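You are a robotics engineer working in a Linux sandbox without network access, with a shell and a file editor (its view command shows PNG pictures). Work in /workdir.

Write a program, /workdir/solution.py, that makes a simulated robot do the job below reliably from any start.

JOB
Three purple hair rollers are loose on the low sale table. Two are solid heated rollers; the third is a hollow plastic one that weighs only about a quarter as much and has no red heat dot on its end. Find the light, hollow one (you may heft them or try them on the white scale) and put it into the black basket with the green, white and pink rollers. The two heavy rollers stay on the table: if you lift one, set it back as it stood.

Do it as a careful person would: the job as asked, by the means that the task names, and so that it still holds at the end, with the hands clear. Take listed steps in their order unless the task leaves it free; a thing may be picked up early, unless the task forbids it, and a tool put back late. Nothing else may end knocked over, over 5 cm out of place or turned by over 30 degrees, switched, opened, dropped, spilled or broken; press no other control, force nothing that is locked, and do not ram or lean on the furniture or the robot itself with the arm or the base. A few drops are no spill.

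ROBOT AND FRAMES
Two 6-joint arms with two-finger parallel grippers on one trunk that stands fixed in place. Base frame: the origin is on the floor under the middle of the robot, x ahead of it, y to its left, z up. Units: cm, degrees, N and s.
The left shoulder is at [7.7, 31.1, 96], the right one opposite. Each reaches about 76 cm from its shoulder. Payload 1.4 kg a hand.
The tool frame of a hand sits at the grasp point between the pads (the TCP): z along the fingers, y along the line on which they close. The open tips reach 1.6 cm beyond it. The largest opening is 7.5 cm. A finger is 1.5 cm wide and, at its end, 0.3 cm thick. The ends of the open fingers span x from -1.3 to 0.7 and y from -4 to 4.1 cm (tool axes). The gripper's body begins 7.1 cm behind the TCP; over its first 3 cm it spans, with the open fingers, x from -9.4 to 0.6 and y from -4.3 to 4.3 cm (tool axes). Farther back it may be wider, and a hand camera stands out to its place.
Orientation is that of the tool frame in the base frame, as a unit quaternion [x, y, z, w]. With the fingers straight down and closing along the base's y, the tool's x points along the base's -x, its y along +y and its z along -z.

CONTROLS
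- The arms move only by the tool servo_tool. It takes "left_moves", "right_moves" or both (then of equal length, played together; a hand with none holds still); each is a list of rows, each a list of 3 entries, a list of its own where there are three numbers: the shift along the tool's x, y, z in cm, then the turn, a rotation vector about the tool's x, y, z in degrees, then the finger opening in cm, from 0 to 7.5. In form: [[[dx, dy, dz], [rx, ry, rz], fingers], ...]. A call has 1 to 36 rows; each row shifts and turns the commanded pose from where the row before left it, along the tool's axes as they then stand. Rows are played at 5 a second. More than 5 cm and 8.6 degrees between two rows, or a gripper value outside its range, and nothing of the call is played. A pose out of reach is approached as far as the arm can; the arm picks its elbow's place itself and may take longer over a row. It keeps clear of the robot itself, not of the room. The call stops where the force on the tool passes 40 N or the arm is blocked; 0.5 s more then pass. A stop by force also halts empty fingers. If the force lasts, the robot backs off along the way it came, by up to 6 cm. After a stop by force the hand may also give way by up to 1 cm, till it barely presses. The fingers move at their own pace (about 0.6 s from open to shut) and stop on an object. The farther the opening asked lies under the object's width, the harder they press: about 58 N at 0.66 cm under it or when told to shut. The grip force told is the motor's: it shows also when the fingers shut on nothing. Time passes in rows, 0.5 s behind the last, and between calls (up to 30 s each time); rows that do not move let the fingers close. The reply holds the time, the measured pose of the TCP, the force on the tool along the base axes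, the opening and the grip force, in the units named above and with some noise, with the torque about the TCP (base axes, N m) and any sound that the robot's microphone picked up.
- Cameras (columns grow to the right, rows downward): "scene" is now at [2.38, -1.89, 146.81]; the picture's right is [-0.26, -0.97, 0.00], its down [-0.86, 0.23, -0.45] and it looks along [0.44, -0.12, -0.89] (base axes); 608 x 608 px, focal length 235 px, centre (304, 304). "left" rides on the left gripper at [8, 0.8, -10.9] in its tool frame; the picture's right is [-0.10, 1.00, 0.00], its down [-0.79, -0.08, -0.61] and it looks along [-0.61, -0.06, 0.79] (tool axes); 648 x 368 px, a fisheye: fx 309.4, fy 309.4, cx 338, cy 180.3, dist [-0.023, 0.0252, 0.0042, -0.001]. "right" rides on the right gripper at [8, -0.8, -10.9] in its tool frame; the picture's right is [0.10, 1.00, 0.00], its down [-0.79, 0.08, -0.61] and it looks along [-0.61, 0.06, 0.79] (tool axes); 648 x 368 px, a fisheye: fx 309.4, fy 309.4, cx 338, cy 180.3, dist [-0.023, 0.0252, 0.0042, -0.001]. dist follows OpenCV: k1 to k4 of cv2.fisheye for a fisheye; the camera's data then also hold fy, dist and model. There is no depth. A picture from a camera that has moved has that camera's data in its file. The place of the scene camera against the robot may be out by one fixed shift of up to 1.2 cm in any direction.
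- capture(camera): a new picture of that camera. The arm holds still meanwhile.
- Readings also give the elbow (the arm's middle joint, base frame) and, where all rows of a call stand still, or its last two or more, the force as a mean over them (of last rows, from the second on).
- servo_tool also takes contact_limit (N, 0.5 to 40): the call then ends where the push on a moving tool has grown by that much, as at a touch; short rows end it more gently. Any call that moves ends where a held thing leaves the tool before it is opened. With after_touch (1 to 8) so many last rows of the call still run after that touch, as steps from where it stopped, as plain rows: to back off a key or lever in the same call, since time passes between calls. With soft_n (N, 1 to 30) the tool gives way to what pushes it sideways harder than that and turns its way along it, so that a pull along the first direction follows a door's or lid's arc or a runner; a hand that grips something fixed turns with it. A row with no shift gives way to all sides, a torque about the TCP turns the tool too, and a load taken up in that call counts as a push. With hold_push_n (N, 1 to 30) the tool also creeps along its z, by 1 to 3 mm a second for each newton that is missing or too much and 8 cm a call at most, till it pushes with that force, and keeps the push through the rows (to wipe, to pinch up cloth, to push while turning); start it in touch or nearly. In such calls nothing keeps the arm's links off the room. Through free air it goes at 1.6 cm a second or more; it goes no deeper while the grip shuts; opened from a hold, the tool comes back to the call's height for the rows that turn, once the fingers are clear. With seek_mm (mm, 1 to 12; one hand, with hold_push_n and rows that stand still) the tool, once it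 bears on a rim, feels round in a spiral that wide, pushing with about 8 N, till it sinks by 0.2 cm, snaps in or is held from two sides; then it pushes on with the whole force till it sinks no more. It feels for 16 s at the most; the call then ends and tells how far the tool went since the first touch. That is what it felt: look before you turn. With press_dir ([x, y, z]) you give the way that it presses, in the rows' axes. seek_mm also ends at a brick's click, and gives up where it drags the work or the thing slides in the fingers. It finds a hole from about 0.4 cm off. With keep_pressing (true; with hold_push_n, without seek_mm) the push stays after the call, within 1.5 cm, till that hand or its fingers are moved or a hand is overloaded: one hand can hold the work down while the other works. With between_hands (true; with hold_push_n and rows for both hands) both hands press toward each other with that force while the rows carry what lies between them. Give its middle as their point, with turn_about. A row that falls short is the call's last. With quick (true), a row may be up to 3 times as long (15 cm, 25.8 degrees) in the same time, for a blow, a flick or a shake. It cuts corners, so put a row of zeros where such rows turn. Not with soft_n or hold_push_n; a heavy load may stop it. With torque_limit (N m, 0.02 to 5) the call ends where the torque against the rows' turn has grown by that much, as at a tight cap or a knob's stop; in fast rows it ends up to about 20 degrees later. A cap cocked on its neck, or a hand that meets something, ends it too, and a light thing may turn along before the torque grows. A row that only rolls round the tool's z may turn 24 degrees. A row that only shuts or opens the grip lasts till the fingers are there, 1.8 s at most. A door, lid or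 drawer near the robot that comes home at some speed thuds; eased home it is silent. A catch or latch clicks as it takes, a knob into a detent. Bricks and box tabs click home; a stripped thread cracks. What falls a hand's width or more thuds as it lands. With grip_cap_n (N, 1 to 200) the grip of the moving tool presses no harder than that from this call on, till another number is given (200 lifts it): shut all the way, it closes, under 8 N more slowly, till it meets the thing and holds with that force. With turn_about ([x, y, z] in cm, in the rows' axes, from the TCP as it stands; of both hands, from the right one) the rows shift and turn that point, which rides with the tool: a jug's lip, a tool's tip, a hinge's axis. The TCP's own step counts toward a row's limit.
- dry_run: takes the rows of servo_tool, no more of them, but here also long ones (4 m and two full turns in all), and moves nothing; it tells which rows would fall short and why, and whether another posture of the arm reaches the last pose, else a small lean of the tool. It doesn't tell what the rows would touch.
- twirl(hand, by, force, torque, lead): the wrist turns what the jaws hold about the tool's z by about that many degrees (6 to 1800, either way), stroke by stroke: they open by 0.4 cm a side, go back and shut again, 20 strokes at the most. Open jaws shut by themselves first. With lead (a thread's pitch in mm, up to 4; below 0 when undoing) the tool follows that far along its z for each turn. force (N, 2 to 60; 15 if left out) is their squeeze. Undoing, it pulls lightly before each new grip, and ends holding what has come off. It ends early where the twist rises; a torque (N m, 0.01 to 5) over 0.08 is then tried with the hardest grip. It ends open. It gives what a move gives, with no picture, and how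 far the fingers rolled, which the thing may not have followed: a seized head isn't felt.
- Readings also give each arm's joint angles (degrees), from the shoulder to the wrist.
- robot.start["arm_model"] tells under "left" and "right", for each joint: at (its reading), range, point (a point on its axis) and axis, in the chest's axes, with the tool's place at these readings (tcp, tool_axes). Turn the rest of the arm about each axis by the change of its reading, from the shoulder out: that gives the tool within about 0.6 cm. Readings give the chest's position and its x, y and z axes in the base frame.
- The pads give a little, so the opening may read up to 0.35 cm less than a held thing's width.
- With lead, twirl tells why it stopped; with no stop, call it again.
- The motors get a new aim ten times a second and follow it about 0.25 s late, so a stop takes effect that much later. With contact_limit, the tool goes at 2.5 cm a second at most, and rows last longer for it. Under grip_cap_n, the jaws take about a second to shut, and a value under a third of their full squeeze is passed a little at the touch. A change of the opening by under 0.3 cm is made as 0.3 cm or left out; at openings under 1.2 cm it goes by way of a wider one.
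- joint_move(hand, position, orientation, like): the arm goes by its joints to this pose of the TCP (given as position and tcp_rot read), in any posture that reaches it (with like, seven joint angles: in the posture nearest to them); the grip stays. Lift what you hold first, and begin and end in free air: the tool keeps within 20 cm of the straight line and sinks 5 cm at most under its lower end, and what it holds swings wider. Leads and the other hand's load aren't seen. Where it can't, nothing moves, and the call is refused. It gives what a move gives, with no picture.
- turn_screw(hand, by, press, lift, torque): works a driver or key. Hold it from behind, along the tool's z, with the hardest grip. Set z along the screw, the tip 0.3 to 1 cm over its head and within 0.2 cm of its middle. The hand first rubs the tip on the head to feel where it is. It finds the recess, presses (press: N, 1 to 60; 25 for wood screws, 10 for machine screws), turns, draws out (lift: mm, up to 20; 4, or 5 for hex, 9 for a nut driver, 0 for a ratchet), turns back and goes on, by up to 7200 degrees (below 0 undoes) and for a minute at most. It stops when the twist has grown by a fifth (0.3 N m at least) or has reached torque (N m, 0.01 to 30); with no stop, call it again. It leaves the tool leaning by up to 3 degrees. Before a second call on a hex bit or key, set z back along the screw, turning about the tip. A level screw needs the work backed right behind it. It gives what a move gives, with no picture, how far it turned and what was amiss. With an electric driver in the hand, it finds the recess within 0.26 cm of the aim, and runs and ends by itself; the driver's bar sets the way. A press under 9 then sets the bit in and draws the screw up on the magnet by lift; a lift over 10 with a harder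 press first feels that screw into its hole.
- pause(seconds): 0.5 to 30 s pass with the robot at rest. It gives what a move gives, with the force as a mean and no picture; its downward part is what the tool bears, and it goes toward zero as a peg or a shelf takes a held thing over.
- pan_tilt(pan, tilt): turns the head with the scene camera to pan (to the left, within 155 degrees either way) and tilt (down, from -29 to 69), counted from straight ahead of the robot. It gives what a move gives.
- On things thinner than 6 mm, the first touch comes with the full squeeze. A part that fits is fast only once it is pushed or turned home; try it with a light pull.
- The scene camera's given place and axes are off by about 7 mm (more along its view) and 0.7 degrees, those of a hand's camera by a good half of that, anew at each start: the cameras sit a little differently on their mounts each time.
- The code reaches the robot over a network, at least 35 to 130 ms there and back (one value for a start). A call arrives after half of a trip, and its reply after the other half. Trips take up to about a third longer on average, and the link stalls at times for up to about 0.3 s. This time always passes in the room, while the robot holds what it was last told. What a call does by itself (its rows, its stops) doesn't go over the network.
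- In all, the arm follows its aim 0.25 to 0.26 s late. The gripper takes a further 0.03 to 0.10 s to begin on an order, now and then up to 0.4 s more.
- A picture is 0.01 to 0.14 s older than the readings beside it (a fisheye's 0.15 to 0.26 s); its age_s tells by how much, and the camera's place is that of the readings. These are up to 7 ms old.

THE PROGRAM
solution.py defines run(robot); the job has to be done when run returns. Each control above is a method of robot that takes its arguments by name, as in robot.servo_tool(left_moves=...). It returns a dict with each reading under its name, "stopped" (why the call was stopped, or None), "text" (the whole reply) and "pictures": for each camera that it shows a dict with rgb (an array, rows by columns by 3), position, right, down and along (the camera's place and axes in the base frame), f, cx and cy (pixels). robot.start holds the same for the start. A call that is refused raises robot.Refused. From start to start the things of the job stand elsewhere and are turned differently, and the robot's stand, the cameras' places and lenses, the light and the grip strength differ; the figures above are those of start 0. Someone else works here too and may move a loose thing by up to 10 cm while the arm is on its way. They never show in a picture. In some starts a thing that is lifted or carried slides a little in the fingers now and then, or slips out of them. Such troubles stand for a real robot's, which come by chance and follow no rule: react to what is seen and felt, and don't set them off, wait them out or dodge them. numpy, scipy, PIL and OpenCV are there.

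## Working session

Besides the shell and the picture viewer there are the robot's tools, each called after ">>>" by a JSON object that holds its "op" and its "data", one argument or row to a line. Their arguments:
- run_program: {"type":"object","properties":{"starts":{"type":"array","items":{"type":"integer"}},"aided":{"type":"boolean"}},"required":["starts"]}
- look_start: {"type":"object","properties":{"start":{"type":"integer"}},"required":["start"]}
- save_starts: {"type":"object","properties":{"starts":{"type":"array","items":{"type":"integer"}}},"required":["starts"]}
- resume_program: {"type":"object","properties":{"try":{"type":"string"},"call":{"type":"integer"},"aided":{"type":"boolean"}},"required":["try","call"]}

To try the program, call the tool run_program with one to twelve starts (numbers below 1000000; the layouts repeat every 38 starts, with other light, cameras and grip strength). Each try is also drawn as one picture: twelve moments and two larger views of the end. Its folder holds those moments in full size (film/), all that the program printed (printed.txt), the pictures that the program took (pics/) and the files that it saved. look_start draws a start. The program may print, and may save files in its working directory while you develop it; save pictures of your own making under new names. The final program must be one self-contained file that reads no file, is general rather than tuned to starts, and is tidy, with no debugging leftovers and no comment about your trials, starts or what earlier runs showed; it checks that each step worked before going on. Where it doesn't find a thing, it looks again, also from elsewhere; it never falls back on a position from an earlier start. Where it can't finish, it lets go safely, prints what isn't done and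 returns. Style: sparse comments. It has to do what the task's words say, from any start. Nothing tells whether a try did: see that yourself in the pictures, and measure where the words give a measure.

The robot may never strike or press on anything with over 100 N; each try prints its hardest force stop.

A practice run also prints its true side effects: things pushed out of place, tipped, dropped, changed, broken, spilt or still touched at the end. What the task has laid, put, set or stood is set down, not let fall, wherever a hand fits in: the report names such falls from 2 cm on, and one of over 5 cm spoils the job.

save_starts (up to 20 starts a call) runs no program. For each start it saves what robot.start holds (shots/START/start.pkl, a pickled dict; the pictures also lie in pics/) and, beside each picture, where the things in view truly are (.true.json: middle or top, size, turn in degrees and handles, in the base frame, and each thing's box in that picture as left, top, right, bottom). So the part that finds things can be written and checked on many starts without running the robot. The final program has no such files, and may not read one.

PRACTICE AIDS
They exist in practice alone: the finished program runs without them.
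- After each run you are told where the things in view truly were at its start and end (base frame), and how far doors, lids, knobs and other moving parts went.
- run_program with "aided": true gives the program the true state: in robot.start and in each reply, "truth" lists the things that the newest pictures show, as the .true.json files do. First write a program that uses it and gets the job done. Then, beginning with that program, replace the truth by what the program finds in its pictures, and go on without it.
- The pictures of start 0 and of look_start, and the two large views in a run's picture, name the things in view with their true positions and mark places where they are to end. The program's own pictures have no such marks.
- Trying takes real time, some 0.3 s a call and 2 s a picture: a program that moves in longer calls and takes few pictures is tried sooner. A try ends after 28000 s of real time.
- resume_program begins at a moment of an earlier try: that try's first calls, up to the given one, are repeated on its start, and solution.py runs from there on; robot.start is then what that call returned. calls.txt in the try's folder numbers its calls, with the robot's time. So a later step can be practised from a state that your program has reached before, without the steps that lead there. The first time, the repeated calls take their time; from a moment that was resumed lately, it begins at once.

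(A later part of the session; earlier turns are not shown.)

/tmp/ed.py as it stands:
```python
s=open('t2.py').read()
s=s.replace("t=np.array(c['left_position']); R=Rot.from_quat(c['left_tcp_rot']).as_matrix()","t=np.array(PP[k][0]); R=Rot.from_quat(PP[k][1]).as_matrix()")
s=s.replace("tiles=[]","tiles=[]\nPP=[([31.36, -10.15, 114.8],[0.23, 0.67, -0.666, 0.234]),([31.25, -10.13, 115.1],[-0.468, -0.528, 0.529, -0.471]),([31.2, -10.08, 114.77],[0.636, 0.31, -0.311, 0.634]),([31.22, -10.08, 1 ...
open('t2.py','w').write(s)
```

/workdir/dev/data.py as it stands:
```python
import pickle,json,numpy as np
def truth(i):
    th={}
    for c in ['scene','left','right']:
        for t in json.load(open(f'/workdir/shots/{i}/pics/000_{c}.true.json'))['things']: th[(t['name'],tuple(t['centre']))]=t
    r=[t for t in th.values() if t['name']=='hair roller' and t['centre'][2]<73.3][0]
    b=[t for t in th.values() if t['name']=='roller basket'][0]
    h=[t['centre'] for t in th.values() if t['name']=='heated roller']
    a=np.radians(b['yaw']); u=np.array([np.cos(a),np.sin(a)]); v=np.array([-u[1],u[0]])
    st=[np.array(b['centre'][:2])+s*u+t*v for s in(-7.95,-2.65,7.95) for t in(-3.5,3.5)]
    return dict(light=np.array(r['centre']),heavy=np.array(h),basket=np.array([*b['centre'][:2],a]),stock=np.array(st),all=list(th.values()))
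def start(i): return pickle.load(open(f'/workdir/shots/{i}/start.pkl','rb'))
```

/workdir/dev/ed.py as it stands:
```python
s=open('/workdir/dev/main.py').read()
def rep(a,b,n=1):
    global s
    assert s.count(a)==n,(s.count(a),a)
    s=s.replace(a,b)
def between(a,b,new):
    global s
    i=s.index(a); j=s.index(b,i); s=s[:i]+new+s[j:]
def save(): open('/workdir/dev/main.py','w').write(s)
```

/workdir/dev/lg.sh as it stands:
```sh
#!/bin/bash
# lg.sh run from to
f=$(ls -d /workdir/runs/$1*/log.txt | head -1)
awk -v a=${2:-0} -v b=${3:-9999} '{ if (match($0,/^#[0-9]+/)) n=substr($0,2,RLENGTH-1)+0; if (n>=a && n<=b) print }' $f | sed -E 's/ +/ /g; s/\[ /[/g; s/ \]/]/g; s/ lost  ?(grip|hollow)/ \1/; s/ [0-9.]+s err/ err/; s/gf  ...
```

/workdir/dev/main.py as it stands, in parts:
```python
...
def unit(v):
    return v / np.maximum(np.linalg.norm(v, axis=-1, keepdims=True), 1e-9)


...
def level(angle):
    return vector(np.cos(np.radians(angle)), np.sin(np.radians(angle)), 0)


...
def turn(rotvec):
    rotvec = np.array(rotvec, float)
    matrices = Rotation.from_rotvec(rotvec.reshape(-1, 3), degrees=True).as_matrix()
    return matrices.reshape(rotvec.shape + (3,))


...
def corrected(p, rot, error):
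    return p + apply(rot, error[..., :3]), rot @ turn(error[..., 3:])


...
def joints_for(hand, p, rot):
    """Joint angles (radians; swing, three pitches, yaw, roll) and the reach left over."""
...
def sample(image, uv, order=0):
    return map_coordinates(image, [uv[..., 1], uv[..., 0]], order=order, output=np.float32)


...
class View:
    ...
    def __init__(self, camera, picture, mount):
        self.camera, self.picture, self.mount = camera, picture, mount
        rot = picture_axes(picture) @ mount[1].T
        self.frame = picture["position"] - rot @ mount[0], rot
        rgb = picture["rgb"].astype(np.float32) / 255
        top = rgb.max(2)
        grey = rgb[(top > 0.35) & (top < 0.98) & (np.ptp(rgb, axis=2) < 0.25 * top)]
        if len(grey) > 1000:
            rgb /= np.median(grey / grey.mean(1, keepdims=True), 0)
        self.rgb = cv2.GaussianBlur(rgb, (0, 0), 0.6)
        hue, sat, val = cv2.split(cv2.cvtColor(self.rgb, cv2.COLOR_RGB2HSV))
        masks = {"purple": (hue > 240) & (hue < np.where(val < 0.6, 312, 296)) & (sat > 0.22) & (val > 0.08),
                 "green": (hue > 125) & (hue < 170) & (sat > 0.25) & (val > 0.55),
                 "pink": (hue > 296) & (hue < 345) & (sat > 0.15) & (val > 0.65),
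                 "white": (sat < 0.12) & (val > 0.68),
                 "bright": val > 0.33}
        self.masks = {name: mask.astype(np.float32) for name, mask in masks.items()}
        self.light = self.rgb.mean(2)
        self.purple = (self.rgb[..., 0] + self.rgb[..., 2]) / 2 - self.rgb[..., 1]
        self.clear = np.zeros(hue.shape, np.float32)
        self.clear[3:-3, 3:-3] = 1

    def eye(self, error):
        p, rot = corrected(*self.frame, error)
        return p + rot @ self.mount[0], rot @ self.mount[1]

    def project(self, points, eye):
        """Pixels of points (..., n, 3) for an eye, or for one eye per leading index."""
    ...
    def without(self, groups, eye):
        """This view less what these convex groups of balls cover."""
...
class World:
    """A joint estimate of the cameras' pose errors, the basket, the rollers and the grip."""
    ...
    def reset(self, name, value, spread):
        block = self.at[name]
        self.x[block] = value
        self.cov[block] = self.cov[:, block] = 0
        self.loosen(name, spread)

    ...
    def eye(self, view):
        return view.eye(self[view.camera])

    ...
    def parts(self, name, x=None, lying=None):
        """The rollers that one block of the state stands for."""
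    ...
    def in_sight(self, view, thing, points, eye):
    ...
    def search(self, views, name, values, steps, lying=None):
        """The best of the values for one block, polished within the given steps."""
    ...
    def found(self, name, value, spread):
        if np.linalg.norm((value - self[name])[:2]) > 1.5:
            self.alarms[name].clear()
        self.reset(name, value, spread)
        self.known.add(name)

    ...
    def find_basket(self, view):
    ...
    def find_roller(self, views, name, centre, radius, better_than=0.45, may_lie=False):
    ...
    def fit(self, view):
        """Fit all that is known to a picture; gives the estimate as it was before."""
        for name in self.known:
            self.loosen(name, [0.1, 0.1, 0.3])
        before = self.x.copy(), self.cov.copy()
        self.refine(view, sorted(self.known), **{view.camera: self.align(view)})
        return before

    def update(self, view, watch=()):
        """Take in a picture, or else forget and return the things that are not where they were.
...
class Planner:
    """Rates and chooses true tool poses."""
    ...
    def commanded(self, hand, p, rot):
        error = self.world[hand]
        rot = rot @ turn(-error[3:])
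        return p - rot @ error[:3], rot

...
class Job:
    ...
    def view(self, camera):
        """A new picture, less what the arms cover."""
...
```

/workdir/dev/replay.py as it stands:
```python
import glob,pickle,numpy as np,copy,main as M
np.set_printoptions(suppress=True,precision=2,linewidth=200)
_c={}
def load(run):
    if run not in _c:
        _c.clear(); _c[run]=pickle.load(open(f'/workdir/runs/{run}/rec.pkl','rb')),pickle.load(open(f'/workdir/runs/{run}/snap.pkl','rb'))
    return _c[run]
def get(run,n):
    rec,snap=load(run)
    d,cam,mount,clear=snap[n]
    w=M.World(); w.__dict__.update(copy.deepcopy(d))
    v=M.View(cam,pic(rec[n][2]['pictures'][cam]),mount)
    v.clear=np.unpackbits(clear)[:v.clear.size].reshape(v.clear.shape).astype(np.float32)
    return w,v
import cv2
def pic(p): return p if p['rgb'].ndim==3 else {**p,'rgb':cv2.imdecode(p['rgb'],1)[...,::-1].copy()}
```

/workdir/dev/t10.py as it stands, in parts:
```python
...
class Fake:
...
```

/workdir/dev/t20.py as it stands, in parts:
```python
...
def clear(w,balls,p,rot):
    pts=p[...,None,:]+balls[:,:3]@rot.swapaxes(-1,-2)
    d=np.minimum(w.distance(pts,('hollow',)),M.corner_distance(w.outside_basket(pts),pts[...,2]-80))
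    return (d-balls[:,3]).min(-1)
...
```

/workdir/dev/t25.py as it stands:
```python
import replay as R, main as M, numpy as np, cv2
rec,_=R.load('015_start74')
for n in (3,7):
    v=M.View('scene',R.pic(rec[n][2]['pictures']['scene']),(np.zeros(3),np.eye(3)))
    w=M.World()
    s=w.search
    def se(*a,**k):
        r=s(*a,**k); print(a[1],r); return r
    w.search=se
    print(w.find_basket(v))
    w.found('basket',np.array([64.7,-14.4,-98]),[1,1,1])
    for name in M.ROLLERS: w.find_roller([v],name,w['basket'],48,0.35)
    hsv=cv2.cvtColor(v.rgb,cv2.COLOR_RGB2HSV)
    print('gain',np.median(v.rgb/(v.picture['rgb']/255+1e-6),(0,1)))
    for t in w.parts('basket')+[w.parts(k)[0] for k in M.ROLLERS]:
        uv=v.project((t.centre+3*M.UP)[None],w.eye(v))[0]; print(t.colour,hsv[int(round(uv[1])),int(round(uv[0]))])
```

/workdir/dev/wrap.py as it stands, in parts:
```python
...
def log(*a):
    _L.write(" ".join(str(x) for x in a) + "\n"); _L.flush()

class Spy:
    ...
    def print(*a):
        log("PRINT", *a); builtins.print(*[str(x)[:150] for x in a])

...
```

View /workdir/pics/sheet.png

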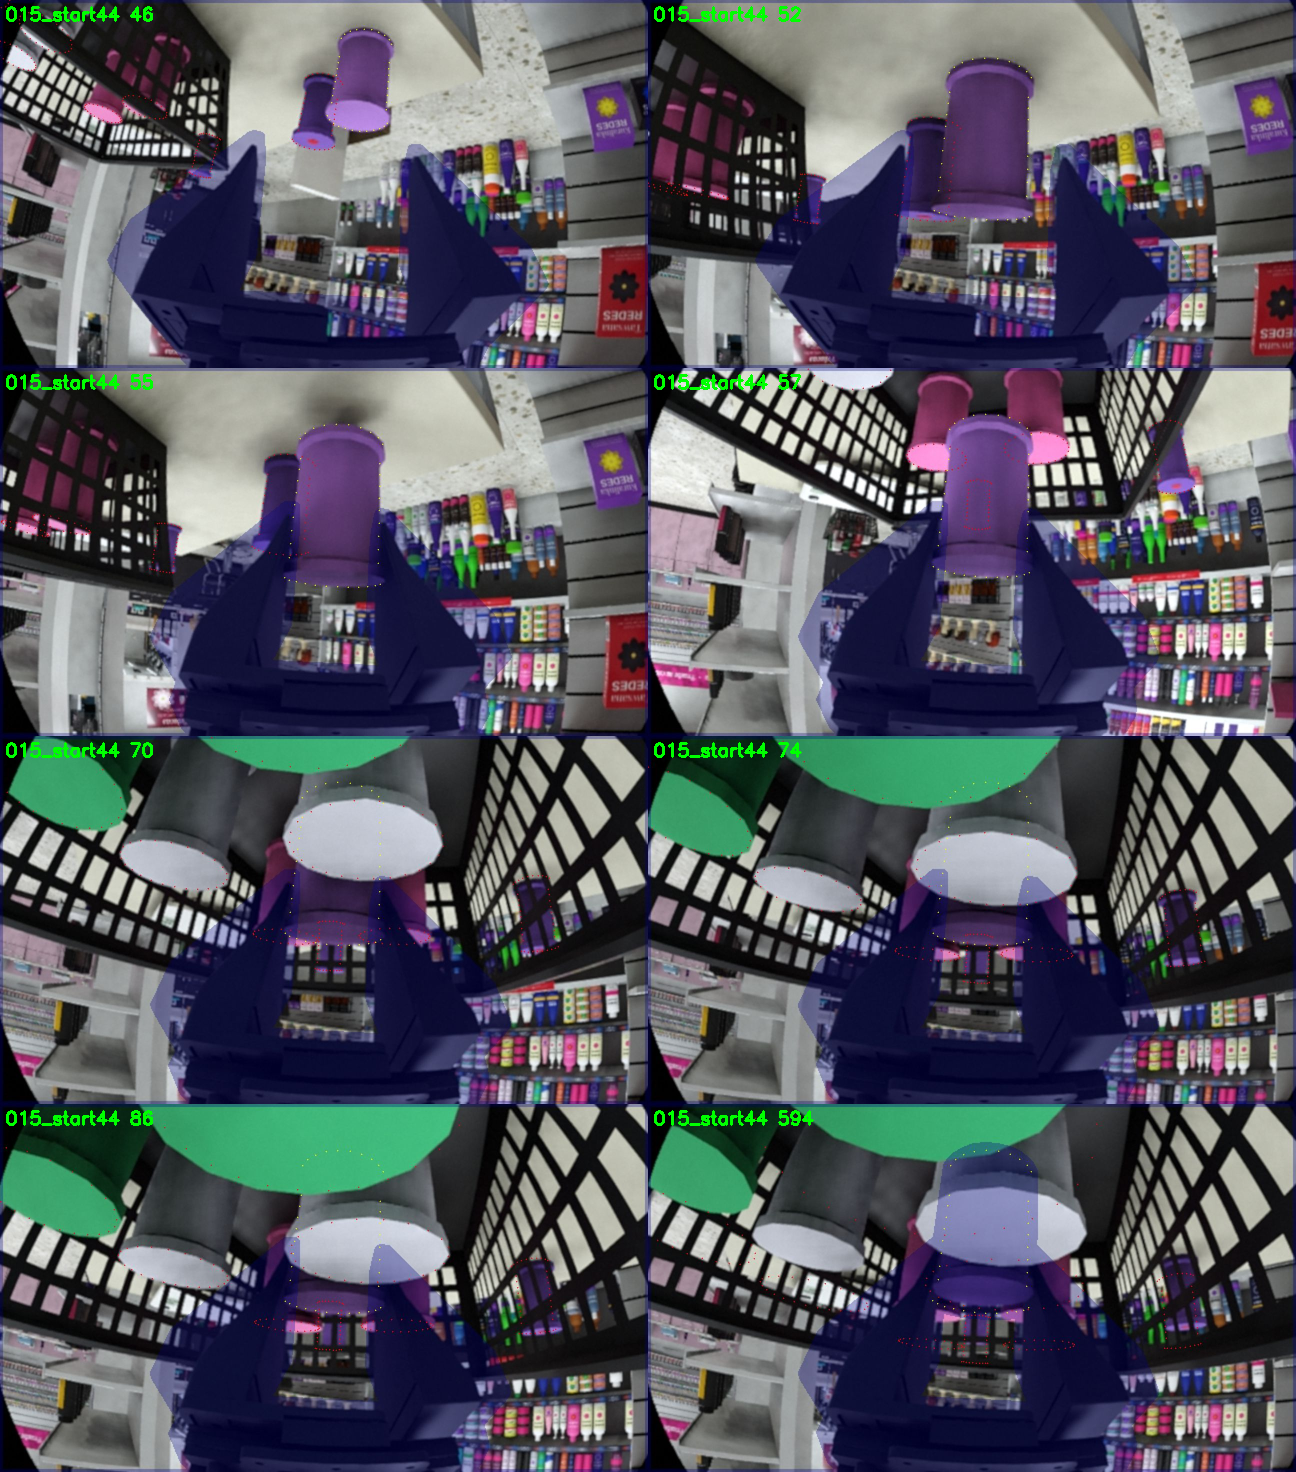

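```bash
cd /workdir/dev; cat > t26.py <<'E'
import replay as R, main as M, numpy as np, sys
from scipy.spatial.transform import Rotation
rec,_=R.load(sys.argv[1]); a,b=int(sys.argv[2]),int(sys.argv[3])
last=None
for n,(name,kw,r) in enumerate(rec):
    if name=='servo_tool':
        h='left' if 'left_moves' in kw else 'right'
        if a<=n<=b:
            p=np.array(last[h+'_position']);rot=Rotation.from_quat(last[h+'_tcp_rot']).as_matrix()
            sl=[]
            for s,t,_ in kw[h+'_moves']:
                p=p+rot@s; rot=rot@M.turn(t); sl.append(M.joints_for(h,p,rot)[1])
            q=np.array(r[h+'_position']);rq=Rotation.from_quat(r[h+'_tcp_rot']).as_matrix()
            j,s=M.joints_for(h,q,rq)
            print(n,'cmd slack %.2f..%.2f'%(min(sl),sl[-1]),'elbow',np.degrees(M.joints_for(h,p,rot)[0][2]).round(1),'got-cmd',q-p,'slack %.2f'%s,np.degrees(j[1:4]).round(1),r[h+'_joint angles'][1:5])
            if 'short' in r['text']: print(r['text'][:700])
    if 'left_position' in r: last=r
E
python t26.py 015_start44 54 135
```

```text
54 cmd slack 3.09..3.53 elbow 56.4 got-cmd [-0.22 -0.26 -1.13] slack 3.49 [65.4 56.1 15.2] [65.2, 0.0, 56.7, 14.9]
56 cmd slack 1.85..1.88 elbow 44.8 got-cmd [ 0.03 -0.02  1.47] slack 2.04 [62.8 46.1 26.7] [62.4, 0.0, 46.9, 26.2]
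61 cmd slack 1.35..1.35 elbow 40.0 got-cmd [ 0.21  0.04 -0.03] slack 1.43 [66.4 40.9 29.9] [66.2, 0.0, 41.3, 29.7]
65 cmd slack 0.76..0.76 elbow 33.5 got-cmd [-0.08 -0.1   0.03] slack 0.83 [73.  34.4 32.2] [72.9, 0.0, 34.6, 32.2]
69 cmd slack 0.08..0.08 elbow 20.3 got-cmd [0.17 0.04 0.17] slack 0.01 [84.3 16.  40.7] [82.4, 0.0, 19.8, 38.7]
73 cmd slack 0.00..0.00 elbow 14.4 got-cmd [-0.09 -0.18 -0.27] slack -0.04 [86.7 13.8 41.5] [86.0, 0.0, 15.2, 40.8]
77 cmd slack -0.06..-0.06 elbow 13.8 got-cmd [-0.62  0.13 -1.48] slack -0.05 [84.4 13.8 43.2] [84.6, 0.0, 13.4, 43.3]
81 cmd slack -0.06..-0.06 elbow 13.8 got-cmd [0.56 0.38 1.81] slack -0.02 [86.1 13.8 40.6] [83.7, 0.0, 18.8, 38.0]
85 cmd slack -0.02..-0.02 elbow 13.8 got-cmd [ 0.54 -0.34  0.13] slack 0.04 [84.4 18.2 38.7] [83.4, 0.0, 20.4, 37.7]
89 cmd slack 0.01..0.02 elbow 16.9 got-cmd [-0.61 -0.21 -1.37] slack -0.06 [83.7 13.8 43.8] [82.2, 0.0, 17.0, 42.1]
93 cmd slack -0.07..-0.07 elbow 13.8 got-cmd [-0.32 -0.17 -0.56] slack -0.07 [87.5 13.8 42. ] [88.2, 0.0, 12.5, 42.6]
95 cmd slack -0.07..0.67 elbow 32.2 got-cmd [  0.57   0.6  -12.21] slack -0.04 [86.7 13.8 41. ] [87.3, 0.0, 12.5, 41.7]
time_s: 117.9
left_position: [36.65, 29.93, 102.22]
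left_tcp_rot: [0.31, 0.912, -0.122, 0.238]
left_ft_force: [-2.9, -2.0, -1.8]
left_torque: [0.04, -0.02, 0.06]
left_opening: 5.84
left_gripper_force: 0.0
left_joint angles: [-7.9, -3.1, 0.0, 99.3, 64.4, 65.5, -41.1]
left_elbow: [6.6, 30.12, 122.41]
right_position: [67.51, -8.51, 77.6]
right_tcp_rot: [-0.292, 0.895, 0.088, 0.327]
right_ft_force: [-0.8, -0.7, 0.5]
right_torque: [-0.08, 0.25, -0.04]
right_opening: 4.12
right_gripper_force: 17.1
right_joint angles: [17.8, 87.3, 0.0, 12.5, 41.7, 80.3, -14.9]
right_elbow: [32.98, -21.29, 97.29]
right hand out of reach, approached as far as the arm can: row 1 (row 1: the arm is stretched; short by 
104 cmd slack 0.41..12.32 elbow 94.6 got-cmd [ 0.04  0.25 -0.4 ] slack 12.26 [-2.9 94.4 64.8] [-3.0, 0.0, 94.4, 65.0]
109 cmd slack 1.68..1.68 elbow 43.1 got-cmd [0.09 0.06 1.53] slack 1.83 [62.5 44.4 31.8] [62.3, 0.0, 44.8, 31.6]
114 cmd slack 0.87..0.87 elbow 34.9 got-cmd [ 0.13 -0.06  0.06] slack 0.89 [67.7 35.1 36.3] [67.3, 0.0, 35.8, 35.9]
118 cmd slack 0.15..0.15 elbow 22.4 got-cmd [-0.05  0.14  0.38] slack 0.14 [77.3 22.2 42. ] [76.9, 0.0, 23.1, 41.5]
122 cmd slack 0.01..0.01 elbow 15.4 got-cmd [-0.35 -0.24 -1.32] slack 0.00 [84.4 15.3 44.8] [82.1, 0.0, 20.1, 42.3]
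126 cmd slack 0.00..0.00 elbow 15.2 got-cmd [ 0.16 -0.06  0.58] slack -0.03 [84.8 13.8 45.4] [83.4, 0.0, 16.6, 44.0]
130 cmd slack -0.03..-0.02 elbow 13.8 got-cmd [0.19 0.47 0.72] slack -0.03 [84.9 13.8 44.6] [84.0, 0.0, 15.6, 43.7]
134 cmd slack -0.03..-0.03 elbow 13.8 got-cmd [0.3  0.24 0.3 ] slack -0.07 [85.5 13.8 44.7] [84.2, 0.0, 16.5, 43.3]
```

>>> {"op": "save_starts", "data": {
  "starts": [1000,1001,1002,1003,1004,1005,1006,1007,1008,1009,1010,1011,1012,1013,1014,1015,1016,1017,1018,1019]
}}

```text
shots/1000: start.pkl, pics/000_scene.true.json, pics/000_right.true.json, pics/000_left.true.json
shots/1001: start.pkl, pics/000_scene.true.json, pics/000_right.true.json, pics/000_left.true.json
shots/1002: start.pkl, pics/000_scene.true.json, pics/000_right.true.json, pics/000_left.true.json
shots/1003: start.pkl, pics/000_scene.true.json, pics/000_right.true.json, pics/000_left.true.json
shots/1004: start.pkl, pics/000_scene.true.json, pics/000_right.true.json, pics/000_left.true.json
shots/1005: start.pkl, pics/000_scene.true.json, pics/000_right.true.json, pics/000_left.true.json
shots/1006: start.pkl, pics/000_scene.true.json, pics/000_right.true.json, pics/000_left.true.json
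shots/1007: start.pkl, pics/000_scene.true.json, pics/000_right.true.json, pics/000_left.true.json
shots/1008: start.pkl, pics/000_scene.true.json, pics/000_right.true.json, pics/000_left.true.json
shots/1009: start.pkl, pics/000_scene.true.json, pics/000_right.true.json, pics/000_left.true.json
shots/1010: start.pkl, pics/000_scene.true.json, pics/000_right.true.json, pics/000_left.true.json
shots/1011: start.pkl, pics/000_scene.true.json, pics/000_right.true.json, pics/000_left.true.json
shots/1012: start.pkl, pics/000_scene.true.json, pics/000_right.true.json, pics/000_left.true.json
shots/1013: start.pkl, pics/000_scene.true.json, pics/000_right.true.json, pics/000_left.true.json
shots/1014: start.pkl, pics/000_scene.true.json, pics/000_right.true.json, pics/000_left.true.json
shots/1015: start.pkl, pics/000_scene.true.json, pics/000_right.true.json, pics/000_left.true.json
shots/1016: start.pkl, pics/000_scene.true.json, pics/000_right.true.json, pics/000_left.true.json
shots/1017: start.pkl, pics/000_scene.true.json, pics/000_right.true.json, pics/000_left.true.json
shots/1018: start.pkl, pics/000_scene.true.json, pics/000_right.true.json, pics/000_left.true.json
shots/1019: start.pkl, pics/000_scene.true.json, pics/000_right.true.json, pics/000_left.true.json
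```

>>> {"op": "save_starts", "data": {
  "starts": [1020,1021,1022,1023,1024,1025,1026,1027,1028,1029,1030,1031,1032,1033,1034,1035,1036,1037,1038,1039]
}}

```text
shots/1020: start.pkl, pics/000_scene.true.json, pics/000_right.true.json, pics/000_left.true.json
shots/1021: start.pkl, pics/000_scene.true.json, pics/000_right.true.json, pics/000_left.true.json
shots/1022: start.pkl, pics/000_scene.true.json, pics/000_right.true.json, pics/000_left.true.json
shots/1023: start.pkl, pics/000_scene.true.json, pics/000_right.true.json, pics/000_left.true.json
shots/1024: start.pkl, pics/000_scene.true.json, pics/000_right.true.json, pics/000_left.true.json
shots/1025: start.pkl, pics/000_scene.true.json, pics/000_right.true.json, pics/000_left.true.json
shots/1026: start.pkl, pics/000_scene.true.json, pics/000_right.true.json, pics/000_left.true.json
shots/1027: start.pkl, pics/000_scene.true.json, pics/000_right.true.json, pics/000_left.true.json
shots/1028: start.pkl, pics/000_scene.true.json, pics/000_right.true.json, pics/000_left.true.json
shots/1029: start.pkl, pics/000_scene.true.json, pics/000_right.true.json, pics/000_left.true.json
shots/1030: start.pkl, pics/000_scene.true.json, pics/000_right.true.json, pics/000_left.true.json
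shots/1031: start.pkl, pics/000_scene.true.json, pics/000_right.true.json, pics/000_left.true.json
shots/1032: start.pkl, pics/000_scene.true.json, pics/000_right.true.json, pics/000_left.true.json
shots/1033: start.pkl, pics/000_scene.true.json, pics/000_right.true.json, pics/000_left.true.json
shots/1034: start.pkl, pics/000_scene.true.json, pics/000_right.true.json, pics/000_left.true.json
shots/1035: start.pkl, pics/000_scene.true.json, pics/000_right.true.json, pics/000_left.true.json
shots/1036: start.pkl, pics/000_scene.true.json, pics/000_right.true.json, pics/000_left.true.json
shots/1037: start.pkl, pics/000_scene.true.json, pics/000_right.true.json, pics/000_left.true.json
shots/1038: start.pkl, pics/000_scene.true.json, pics/000_right.true.json, pics/000_left.true.json
shots/1039: start.pkl, pics/000_scene.true.json, pics/000_right.true.json, pics/000_left.true.json
```

>>> {"op": "save_starts", "data": {
  "starts": [1040,1041,1042,1043,1044,1045,1046,1047,1048,1049,1050,1051,1052,1053,1054,1055,1056,1057,1058,1059]
}}

```text
shots/1040: start.pkl, pics/000_scene.true.json, pics/000_right.true.json, pics/000_left.true.json
shots/1041: start.pkl, pics/000_scene.true.json, pics/000_right.true.json, pics/000_left.true.json
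shots/1042: start.pkl, pics/000_scene.true.json, pics/000_right.true.json, pics/000_left.true.json
shots/1043: start.pkl, pics/000_scene.true.json, pics/000_right.true.json, pics/000_left.true.json
shots/1044: start.pkl, pics/000_scene.true.json, pics/000_right.true.json, pics/000_left.true.json
shots/1045: start.pkl, pics/000_scene.true.json, pics/000_right.true.json, pics/000_left.true.json
shots/1046: start.pkl, pics/000_scene.true.json, pics/000_right.true.json, pics/000_left.true.json
shots/1047: start.pkl, pics/000_scene.true.json, pics/000_right.true.json, pics/000_left.true.json
shots/1048: start.pkl, pics/000_scene.true.json, pics/000_right.true.json, pics/000_left.true.json
shots/1049: start.pkl, pics/000_scene.true.json, pics/000_right.true.json, pics/000_left.true.json
shots/1050: start.pkl, pics/000_scene.true.json, pics/000_right.true.json, pics/000_left.true.json
shots/1051: start.pkl, pics/000_scene.true.json, pics/000_right.true.json, pics/000_left.true.json
shots/1052: start.pkl, pics/000_scene.true.json, pics/000_right.true.json, pics/000_left.true.json
shots/1053: start.pkl, pics/000_scene.true.json, pics/000_right.true.json, pics/000_left.true.json
shots/1054: start.pkl, pics/000_scene.true.json, pics/000_right.true.json, pics/000_left.true.json
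shots/1055: start.pkl, pics/000_scene.true.json, pics/000_right.true.json, pics/000_left.true.json
shots/1056: start.pkl, pics/000_scene.true.json, pics/000_right.true.json, pics/000_left.true.json
shots/1057: start.pkl, pics/000_scene.true.json, pics/000_right.true.json, pics/000_left.true.json
shots/1058: start.pkl, pics/000_scene.true.json, pics/000_right.true.json, pics/000_left.true.json
shots/1059: start.pkl, pics/000_scene.true.json, pics/000_right.true.json, pics/000_left.true.json
```

>>> {"op": "save_starts", "data": {
  "starts": [1060,1061,1062,1063,1064,1065,1066,1067,1068,1069,1070,1071,1072,1073,1074,1075,1076,1077,1078,1079]
}}

```text
shots/1060: start.pkl, pics/000_scene.true.json, pics/000_right.true.json, pics/000_left.true.json
shots/1061: start.pkl, pics/000_scene.true.json, pics/000_right.true.json, pics/000_left.true.json
shots/1062: start.pkl, pics/000_scene.true.json, pics/000_right.true.json, pics/000_left.true.json
shots/1063: start.pkl, pics/000_scene.true.json, pics/000_right.true.json, pics/000_left.true.json
shots/1064: start.pkl, pics/000_scene.true.json, pics/000_right.true.json, pics/000_left.true.json
shots/1065: start.pkl, pics/000_scene.true.json, pics/000_right.true.json, pics/000_left.true.json
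shots/1066: start.pkl, pics/000_scene.true.json, pics/000_right.true.json, pics/000_left.true.json
shots/1067: start.pkl, pics/000_scene.true.json, pics/000_right.true.json, pics/000_left.true.json
shots/1068: start.pkl, pics/000_scene.true.json, pics/000_right.true.json, pics/000_left.true.json
shots/1069: start.pkl, pics/000_scene.true.json, pics/000_right.true.json, pics/000_left.true.json
shots/1070: start.pkl, pics/000_scene.true.json, pics/000_right.true.json, pics/000_left.true.json
shots/1071: start.pkl, pics/000_scene.true.json, pics/000_right.true.json, pics/000_left.true.json
shots/1072: start.pkl, pics/000_scene.true.json, pics/000_right.true.json, pics/000_left.true.json
shots/1073: start.pkl, pics/000_scene.true.json, pics/000_right.true.json, pics/000_left.true.json
shots/1074: start.pkl, pics/000_scene.true.json, pics/000_right.true.json, pics/000_left.true.json
shots/1075: start.pkl, pics/000_scene.true.json, pics/000_right.true.json, pics/000_left.true.json
shots/1076: start.pkl, pics/000_scene.true.json, pics/000_right.true.json, pics/000_left.true.json
shots/1077: start.pkl, pics/000_scene.true.json, pics/000_right.true.json, pics/000_left.true.json
shots/1078: start.pkl, pics/000_scene.true.json, pics/000_right.true.json, pics/000_left.true.json
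shots/1079: start.pkl, pics/000_scene.true.json, pics/000_right.true.json, pics/000_left.true.json
```

```bash
ls /workdir/shots | wc -l; du -sh /workdir/shots /workdir/runs; df -h /workdir | tail -1
```

```text
118
451M	/workdir/shots
2.0G	/workdir/runs
/dev/vda        252G  3.9G   78G   5% /
```

```bash
cd /workdir/dev; cat > t27.py <<'E'
import main as M, numpy as np, cv2, os, pickle
from data import *
from t10 import Fake
rows=[]
for i in sorted(map(int,os.listdir('/workdir/shots'))):
    st=start(i)
    try: T=truth(i%38)
    except Exception as e: print(i,'no truth'); continue
    j=M.Job(Fake(st)); w=j.world
    w.reset('basket',[*T['basket'][:2],np.degrees(T['basket'][2])],[.3,.3,.3]); w.known={'basket','hollow'}
    w.reset('hollow',[*T['light'][:2],0],[.3,.3,1])
    for n,c in zip(('heated1','heated2'),T['heavy']): w.reset(n,[*c[:2],0],[.3,.3,1]); w.known.add(n)
    v=j.view('scene'); w.fit(v); eye=w.eye(v)
    raw=cv2.GaussianBlur(v.picture['rgb'].astype(np.float32)/255,(0,0),0.6)
    gain=np.median(v.rgb/(raw+1e-6),(0,1))
    for name in w.known:
        for t in w.parts(name):
            near=M.unit((eye[0]-t.centre)*[1,1,0])
            for part,pts in (('top',t.centre+t.shape.half*M.UP+(1.25 if 'heat' in name else 0.7)*M.level(np.arange(0,360,60))),('side',t.centre+t.shape.barrel*near+np.linspace(-1.5,1,6)[:,None]*M.UP)):
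                if part=='side' and t.colour in('green','white'): continue
                if not w.in_sight(v,t,pts,eye).all(): continue
                uv=v.project(pts,eye)
                c=np.median([M.sample(raw[...,k],uv,1) for k in range(3)],1)
                rows.append((i,(t.colour if name=='basket' else name[:6])+' '+part,c,gain))
pickle.dump(rows,open('/tmp/col.pkl','wb'))
E
python t27.py; cat > t28.py <<'E'
import pickle,numpy as np,cv2
np.set_printoptions(suppress=True,precision=2,linewidth=200)
rows=pickle.load(open('/tmp/col.pkl','rb'))
q=[0,1,5,50,95,99,100]
print('gain',np.percentile([r[3] for r in rows],q,0).T)
for mode in ('raw','wb'):
  print(mode)
  for k in sorted({r[1] for r in rows}):
    c=np.array([r[2]*(r[3] if mode=='wb' else 1) for r in rows if r[1]==k],np.float32)
    h=cv2.cvtColor(c[None],cv2.COLOR_RGB2HSV)[0]
    print(k.ljust(12),len(c),np.percentile(h[:,0],q).round(),np.percentile(h[:,1],q),np.percentile(h[:,2],q))
E
python t28.py
```

```text
gain [[0.93 0.93 0.95 0.98 1.02 1.05 1.13]
 [0.97 0.97 0.98 0.99 1.   1.   1.  ]
 [0.93 0.98 1.   1.03 1.07 1.08 1.09]]
raw
green top    105 [143. 143. 144. 147. 150. 150. 151.] [0.55 0.56 0.57 0.61 0.63 0.65 0.65] [0.68 0.69 0.76 0.85 0.97 1.   1.  ]
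heated side  172 [250. 256. 260. 265. 271. 273. 274.] [0.5  0.52 0.53 0.57 0.6  0.61 0.62] [0.25 0.29 0.31 0.42 0.51 0.54 0.61]
heated top   175 [247. 253. 260. 268. 276. 281. 287.] [0.27 0.33 0.36 0.42 0.47 0.48 0.5 ] [0.43 0.61 0.68 0.77 0.87 0.91 0.93]
hollow side  90 [249. 260. 274. 284. 292. 295. 295.] [0.01 0.34 0.41 0.46 0.5  0.53 0.54] [0.24 0.3  0.39 0.48 0.56 0.58 0.6 ]
hollow top   98 [255. 267. 270. 280. 288. 291. 292.] [0.28 0.32 0.33 0.36 0.39 0.4  0.4 ] [0.72 0.78 0.83 0.91 1.   1.   1.  ]
pink side    46 [309. 311. 324. 331. 336. 344. 350.] [0.19 0.27 0.44 0.59 0.64 0.65 0.65] [0.38 0.38 0.41 0.51 0.73 0.81 0.81]
pink top     89 [301. 302. 309. 325. 331. 332. 335.] [0.25 0.27 0.31 0.41 0.45 0.47 0.48] [0.82 0.87 0.93 0.99 1.   1.   1.  ]
white top    96 [ 10.  11.  28. 220. 358. 359. 360.] [0.   0.   0.   0.02 0.06 0.08 0.15] [0.72 0.79 0.9  0.99 1.   1.   1.  ]
wb
green top    105 [149. 149. 149. 150. 151. 152. 153.] [0.56 0.57 0.59 0.61 0.63 0.64 0.65] [0.67 0.68 0.76 0.84 0.96 0.98 0.99]
heated side  172 [260. 260. 261. 262. 264. 266. 267.] [0.55 0.55 0.56 0.59 0.62 0.63 0.63] [0.26 0.3  0.32 0.43 0.52 0.56 0.63]
heated top   175 [260. 261. 261. 264. 267. 269. 269.] [0.3  0.37 0.4  0.45 0.49 0.5  0.5 ] [0.44 0.64 0.71 0.8  0.9  0.94 0.96]
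hollow side  90 [225. 267. 275. 278. 280. 281. 281.] [0.06 0.39 0.45 0.48 0.51 0.55 0.56] [0.24 0.31 0.41 0.5  0.58 0.59 0.61]
hollow top   98 [271. 272. 272. 273. 275. 278. 286.] [0.31 0.35 0.37 0.4  0.41 0.41 0.41] [0.77 0.8  0.86 0.94 1.03 1.06 1.06]
pink side    46 [319. 319. 321. 327. 331. 332. 332.] [0.16 0.27 0.43 0.59 0.63 0.65 0.66] [0.36 0.37 0.39 0.5  0.72 0.81 0.83]
pink top     89 [285. 286. 302. 317. 322. 322. 323.] [0.29 0.3  0.32 0.4  0.45 0.46 0.47] [0.78 0.83 0.9  0.96 1.02 1.03 1.04]
white top    96 [ 70. 203. 220. 231. 257. 329. 334.] [0.01 0.01 0.03 0.07 0.09 0.11 0.11] [0.75 0.82 0.92 1.01 1.05 1.07 1.07]
```

```bash
cd /workdir/dev; python - <<'E'
from ed import *
rep('''            rgb /= np.median(grey / grey.mean(1, keepdims=True), 0)
''','''            cast = np.median(grey / grey.mean(1, keepdims=True), 0)
            rgb /= np.where(rgb > 0.98, cast.min(), cast)
''')
rep('"pink": (hue > 296)','"pink": (hue > 290)')
rep('(sat < 0.12) & (val > 0.68)','(sat < 0.15) & (val > 0.66)')
save()
E
cat > t29.py <<'E'
import main as M, numpy as np, cv2, os, pickle, replay as R
from data import *
from t10 import Fake
np.set_printoptions(suppress=True,precision=2,linewidth=200)
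good=[];bad=[];badr=[]
for i in sorted(map(int,os.listdir('/workdir/shots'))):
    st=start(i);T=truth(i%38)
    j=M.Job(Fake(st)); w=j.world; v=j.view('scene')
    s=w.search; res=[]
    def se(*a,**k):
        r=s(*a,**k); res.append(r); return r
    w.search=se
    w.find_basket(v)
    if res: (good if np.linalg.norm(res[0][0][:2]-T['basket'][:2])<4 else bad).append(res[0][1])
    res.clear()
    u=v.without([np.array([[*T['basket'][:2],75,16]])]+[np.array([[*c,6]]) for c in (T['light'],*T['heavy'])],w.eye(v)); w.find_basket(u)
    if res: bad.append(res[0][1])
    res.clear(); w.found('basket',np.array([*T['basket'][:2],np.degrees(T['basket'][2])]),[1,1,1])
    u=v.without([np.array([[*c,6]]) for c in (T['light'],*T['heavy'])],w.eye(v))
    w.find_roller([u],'hollow',w['basket'],50,may_lie=True); badr.append(max(r[1] for r in res))
print(np.sort(good)); print(np.sort(bad)[-20:]); print(np.sort(badr)[-20:])
E
python t29.py; python t25.py | grep basket
```

```text
[0.24 0.28 0.31 0.33 0.35 0.37 0.38 0.39 0.4  0.42 0.43 0.45 0.45 0.47 0.49 0.5  0.5  0.5  0.51 0.52 0.52 0.53 0.54 0.54 0.55 0.56 0.56 0.59 0.62 0.63 0.65 0.65 0.65 0.65 0.66 0.66 0.66 0.66 0.66
 0.66 0.66 0.66 0.66 0.67 0.67 0.69 0.7  0.73 0.73 0.74 0.76 0.77 0.78 0.79 0.79 0.81 0.81 0.82 0.82 0.83 0.83 0.83 0.89 0.92 0.93 0.95 0.97 0.97 0.99 0.99 1.  ]
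[]
[0.06 0.06 0.06 0.06 0.06 0.06 0.06 0.07 0.07 0.09 0.09 0.1  0.1  0.11 0.12 0.13 0.14 0.14 0.17 0.24]
basket (array([ 63.84, -14.9 , 262.31]), np.float32(0.98078114))
basket (array([ 63.8 , -14.83, 262.69]), np.float32(0.97562045))
```

```bash
cd /workdir/dev; cat > t30.py <<'E'
import glob,re,numpy as np,replay as R,main as M
from scipy.spatial.transform import Rotation
for f in sorted(glob.glob('/workdir/runs/01[45]*/log.txt')):
    run=f.split('/')[-2]; rec,snap=R.load(run); out=run.ljust(12)
    ns=sorted(snap); n=0; plan_n=None
    for l in open(f):
        m=re.match(r'#(\d+)',l)
        if m: n=max(n,int(m[1]))
        if l.startswith('< plan') or l.startswith('< place'):
            plan_n=n; kind=l[2:7]
            if kind=='plan ': hand=l.split()[3]
        if plan_n and (l.startswith('> let_go') or (kind=='plan ' and re.search(r'3 rows.* op 4\.',l))):
            w0=M.World(); w0.__dict__.update(snap[min(k for k in ns if k>plan_n)][0])
            w1=M.World(); w1.__dict__.update(snap[max(k for k in ns if k<=n)][0])
            p,rot=w1.frames[hand]; true=M.corrected(p,rot,w1[hand])
            s0=M.joints_for(hand,*M.Planner(w0).commanded(hand,*true))[1]; s1=M.joints_for(hand,p,rot)[1]
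            out+=f" | {kind[3]}{hand[0]} {s0:5.2f} {s1-s0:+.2f}"; plan_n=None
    print(out)
E
python t30.py
```

```text
014_start1   | nl  2.41 +0.47 | cl 16.93 -0.45 | nr  5.87 +0.64 | cr  3.68 +0.06
014_start2   | nl  0.93 +0.12 | cl 17.91 -0.22 | nr  1.78 -0.18 | cr  2.19 +0.23
014_start21  | nl  3.86 -0.51 | cl  8.53 -0.78 | nr  2.08 +0.35 | cr  1.23 -0.86
014_start26  | nr  3.00 -0.29 | cr  5.02 +0.84
014_start27  | nl  2.56 +0.77 | cl 20.50 +0.03 | nr  1.87 +0.15 | cr  1.76 -0.12
014_start28  | nr  1.24 +0.26 | cr 14.89 +0.50
014_start31  | nl  0.84 -0.42 | cl 19.17 +0.02 | nr  1.74 +0.94 | cr  1.55 -0.11
014_start32  | nl  3.54 +0.02 | cl  1.96 +0.12
014_start33  | nr  2.65 +0.26 | cr  2.54 -0.84
014_start37  | nr  2.36 -0.08 | cr  3.83 +0.04
015_start44  | nl  0.65 -0.04 | cl 16.14 -0.02 | nr  2.91 +0.17 | cr  0.54 +0.54
015_start46  | nl  0.61 -0.03 | cl 13.49 +0.60 | nr 11.33 +0.16 | cr  2.07 -0.20
015_start53  | nr  1.70 -1.01 | cr  3.37 +0.97
015_start55  | nl  1.43 -0.74 | cl  3.82 -0.68 | nr 23.10 -0.31 | cr  0.71 +0.12
015_start56  | nl  1.86 +0.04 | cl 21.42 +0.55 | nr  1.87 +0.50 | cr  4.26 +0.09
015_start61  | nl  0.92 -0.84 | cl 16.24 +0.46 | nr 11.95 -0.04 | cr  1.93 -0.08
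015_start72  | nl  3.66 -0.22 | cl  9.75 +0.67 | nr  2.72 +0.23 | cr  2.11 -0.07
015_start73  | nl  1.15 +1.01 | cl 24.48 +0.07 | nr  1.65 +0.04 | cr  5.61 -2.87
015_start74 
015_start75  | nr  2.44 -1.69 | cr  3.47 +0.66
```

```bash
cd /workdir/dev; W=170 ./lg.sh 015_start73 40 80 | grep -v "idle left\|see scene" | head -40; python t26.py 015_start73 40 75 | cut -c1-150; python - <<'E'
import replay as R
rec,_=R.load('015_start73')
for n in (44,51,56,69,73): print(rec[n][2].get('right_joint angles'))
E
```

```text
#41 see right err [-1.33 -0.01 0.3 4.53 -1.57 -0.32] hollow [49.27 10.34 73.2]
#42 t=71.3 right 11 rows -> [47.7, 7.51, 77.79] op 7.49 F [-5.5, -3.4, 0.5]  miss [-0.23 -0.12 -0.07] 0.3 gap 2.73 | fit hollow 38/38 |
#43 see right err [-1.44 0.14 0.63 4.83 -1.33 -0.33] hollow [49.34 10.34 73.2]
#44 t=73.5 right 7 rows -> [48.66, 8.53, 75.84] op 7.49 F [-6.5, -4.0, 1.8]  miss [0.12 0.19 0.06] 0.1 gap 2.74 | fit hollow 37/38 |
#45 see right err [-1.4 0.06 0.69 4.8 -1.35 -0.36] hollow [49.31 10.34 73.2]
#46 t=75.4 right 6 rows -> [48.79, 8.82, 74.81] op 7.49 F [-5.2, -4.3, 1.0]  miss [0.08 -0.08 0.16] 0.2 gap 2.71 | fit hollow 37/38 |
#47 see right err [-1.39 -0.03 0.66 4.84 -1.36 -0.36] hollow [49.28 10.35 73.2]
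#48 t=78.5 right 3 rows -> [48.87, 8.87, 74.71] op 4.13 F [1.4, 1.1, 0.2] 
#49 t=80.7 right 8 rows -> [48.86, 8.82, 77.14] op 4.13 F [5.7, 4.3, -2.6]  miss [-0. -0.05 -0.34] 0.6 gap 3.00 |
> put right fit grip 24/30 |
< measure_grip 0.0s [0.82 0.6 1.29 29.06 0.04]
#50 see right err [-1.38 0.08 0.69 4.73 -1.43 -0.44] lost 
< place 0.2s [2.91 0.02 -4.01 0. -1.72] cost 0.42
< route 0.0s [49.44 10.25 78.] [49.44 10.25 83.] [49.44 10.25 88.] [58.53 -10.06 88.] [58.53 -10.06 83.88]
#51 t=88.8 right 36 rows -> [56.95, -9.98, 84.59] op 4.13 F [1.3, -0.5, 2.0] 
#52 t=89.8 right 2 rows -> [56.85, -10.0, 83.85] op 4.13 F [-2.7, -1.4, 0.4]  miss [-0.14 0.08 0.09] 0.2 gap 3.01 | fit grip 26/30 |
< measure_grip 0.0s [0.83 0.6 1.32 29.28 0.11]
#53 see right err [-0.37 0.47 -0.18 1.81 -4.25 0.25] lost  fit basket 39/59 |
#54 see right err [-0.37 0.48 -0.2 1.83 -4.29 0.23] lost  fit basket 31/31 | fit grip 7/8 |
#57 t=92.6 right 8 rows -> [58.64, -10.81, 82.28] op 4.13 F [-4.1, -0.9, 0.3]  miss [0.1 0.06 0.23] 0.3 gap 3.04 | fit basket 36/46 |
#58 see right err [-0.15 0.42 -0.3 1.76 -4.39 0.33] lost  fit basket 31/32 | fit grip 5/5 |
#61 t=95.6 right 10 rows -> [58.68, -10.86, 78.35] op 4.13 F [-4.0, -1.5, 1.6]  miss [0.03 0. 0.07] 0.5 gap 2.34 | fit basket 39/41 |
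#62 see right err [-0.16 0.38 -0.24 1.75 -4.23 0.27] lost  fit basket 26/29 | fit grip 3/6 |
#65 t=98.0 right 7 rows -> [58.53, -10.71, 75.99] op 4.13 F [-6.2, -3.1, 1.8]  miss [-0.03 0.08 -0.04] 0.3 gap 1.79 | fit basket 8/11 |
#66 see right err [-0.13 0.37 -0.25 1.74 -4.24 0.27] lost  fit basket 26/27 | fit grip 2/2 |
#69 t=100.0 right 5 rows -> [58.7, -10.81, 74.92] op 4.13 F [-4.3, -0.7, 1.3]  miss [0.14 -0.04 0.09] 0.4 gap 1.34 | fit basket 0/0 |
#70 see right err [-0.13 0.37 -0.26 1.74 -4.24 0.27] lost  fit basket 24/26 | fit grip 1/1 |
> let_go right
#73 t=101.9 right 3 rows -> [58.52, -10.86, 74.6] op 5.85 F [4.5, 1.8, -0.6] 
#74 t=105.1 right 13 rows -> [58.18, -11.04, 81.34] op 5.85 F [1.3, 0.0, -1.9]  miss [-0.36 -0.18 -0.54] 1.2 gap 3.04 |
> survey
< route 0.0s [35.26 -40.24 103.]
#75 t=110.8 right 26 rows -> [35.38, -40.56, 102.38] op 5.85 F [-2.0, 3.2, -2.8]  miss [-0.09 -0.02 -0.32] 1.1 gap 21.02 | fit basket 143/144 |
#78 idle right err [0.66 -0.02 0.13 4.22 0.58 -1.] ok hollow [58.67 -9.72 73.5] fit search up [58.27 -9.78 0.] 1.57 | fit search lying [61.05 -12.76 105.23] 0.69 | fit ba
#78 idle right err [0.68 -0.06 0.11 4.22 0.57 -1.06] ok hollow [58.66 -9.73 73.5]
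< identify True -0.082 0.440 0.000 fit basket 143/144 |
#78 idle right err [0.69 -0.07 0.1 4.22 0.57 -1.07] ok hollow [58.65 -9.73 73.5]
PRINT Done: the hollow roller is in the basket.
PRINT calls 78 pictures 47 t 110.8
42 cmd slack 2.83..2.83 elbow 51.9 got-cmd [-0.37  0.04 -0.08] slack 2.97 [64.6 52.9 39.2] [64.5, 0.0, 53.1, 39.1]
44 cmd slack 2.12..2.12 elbow 46.7 got-cmd [0.28 0.03 0.06] slack 1.93 [70.8 45.2 40.2] [70.6, 0.0, 45.5, 40.0]
46 cmd slack 1.70..1.70 elbow 43.3 got-cmd [-0.1  -0.25  0.12] slack 1.70 [72.9 43.3 40. ] [72.7, 0.0, 43.7, 39.8]
48 cmd slack 1.73..1.73 elbow 43.5 got-cmd [-0.04  0.13 -0.7 ] slack 1.73 [73.  43.5 39.4] [72.7, 0.0, 44.0, 39.1]
49 cmd slack 1.79..2.16 elbow 47.1 got-cmd [-0.11 -0.01 -0.95] slack 1.99 [69.2 45.7 40. ] [69.1, 0.0, 46.0, 39.9]
51 cmd slack 2.06..6.13 elbow 70.2 got-cmd [0.11 0.11 1.62] slack 6.23 [47.7 70.7 30.8] [47.6, 0.0, 70.9, 30.7]
52 cmd slack 6.25..6.25 elbow 70.8 got-cmd [-0.1  -0.02 -0.21] slack 6.23 [48.6 70.7 30.6] [48.5, 0.0, 70.9, 30.5]
57 cmd slack 3.43..3.43 elbow 55.8 got-cmd [-0.01  0.25 -0.05] slack 3.44 [57.9 55.9 40.3] [57.6, 0.0, 56.3, 40.2]
61 cmd slack 3.18..3.18 elbow 54.3 got-cmd [-0.15 -0.33  0.01] slack 3.30 [62.8 55.  38.1] [62.6, 0.0, 55.2, 38.0]
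65 cmd slack 3.08..3.08 elbow 53.6 got-cmd [ 0.06 -0.09 -0.03] slack 3.01 [66.3 53.1 37.9] [66.2, 0.0, 53.3, 37.8]
69 cmd slack 2.89..2.89 elbow 52.3 got-cmd [0.07 0.21 0.1 ] slack 2.74 [68.5 51.3 38.1] [68.3, 0.0, 51.6, 38.0]
73 cmd slack 2.78..2.78 elbow 51.5 got-cmd [-0.15 -0.18 -0.9 ] slack 2.88 [68.3 52.2 37.4] [68.1, 0.0, 52.7, 37.1]
74 cmd slack 2.96..3.57 elbow 56.6 got-cmd [-0.25 -0.23 -1.09] slack 3.49 [58.6 56.2 40.7] [58.5, 0.0, 56.4, 40.6]
75 cmd slack 3.98..12.00 elbow 93.5 got-cmd [-0.18  0.08  0.54] slack 12.14 [ 1.  94.  70.2] [1.0, 0.0, 94.1, 70.3]
[39.3, 70.6, 0.0, 45.5, 40.0, 74.6, -21.7]
[22.3, 47.6, 0.0, 70.9, 30.7, 98.6, 23.0]
None
[20.7, 68.3, 0.0, 51.6, 38.0, 98.1, 22.1]
[20.8, 68.1, 0.0, 52.7, 37.1, 98.1, 22.1]
```

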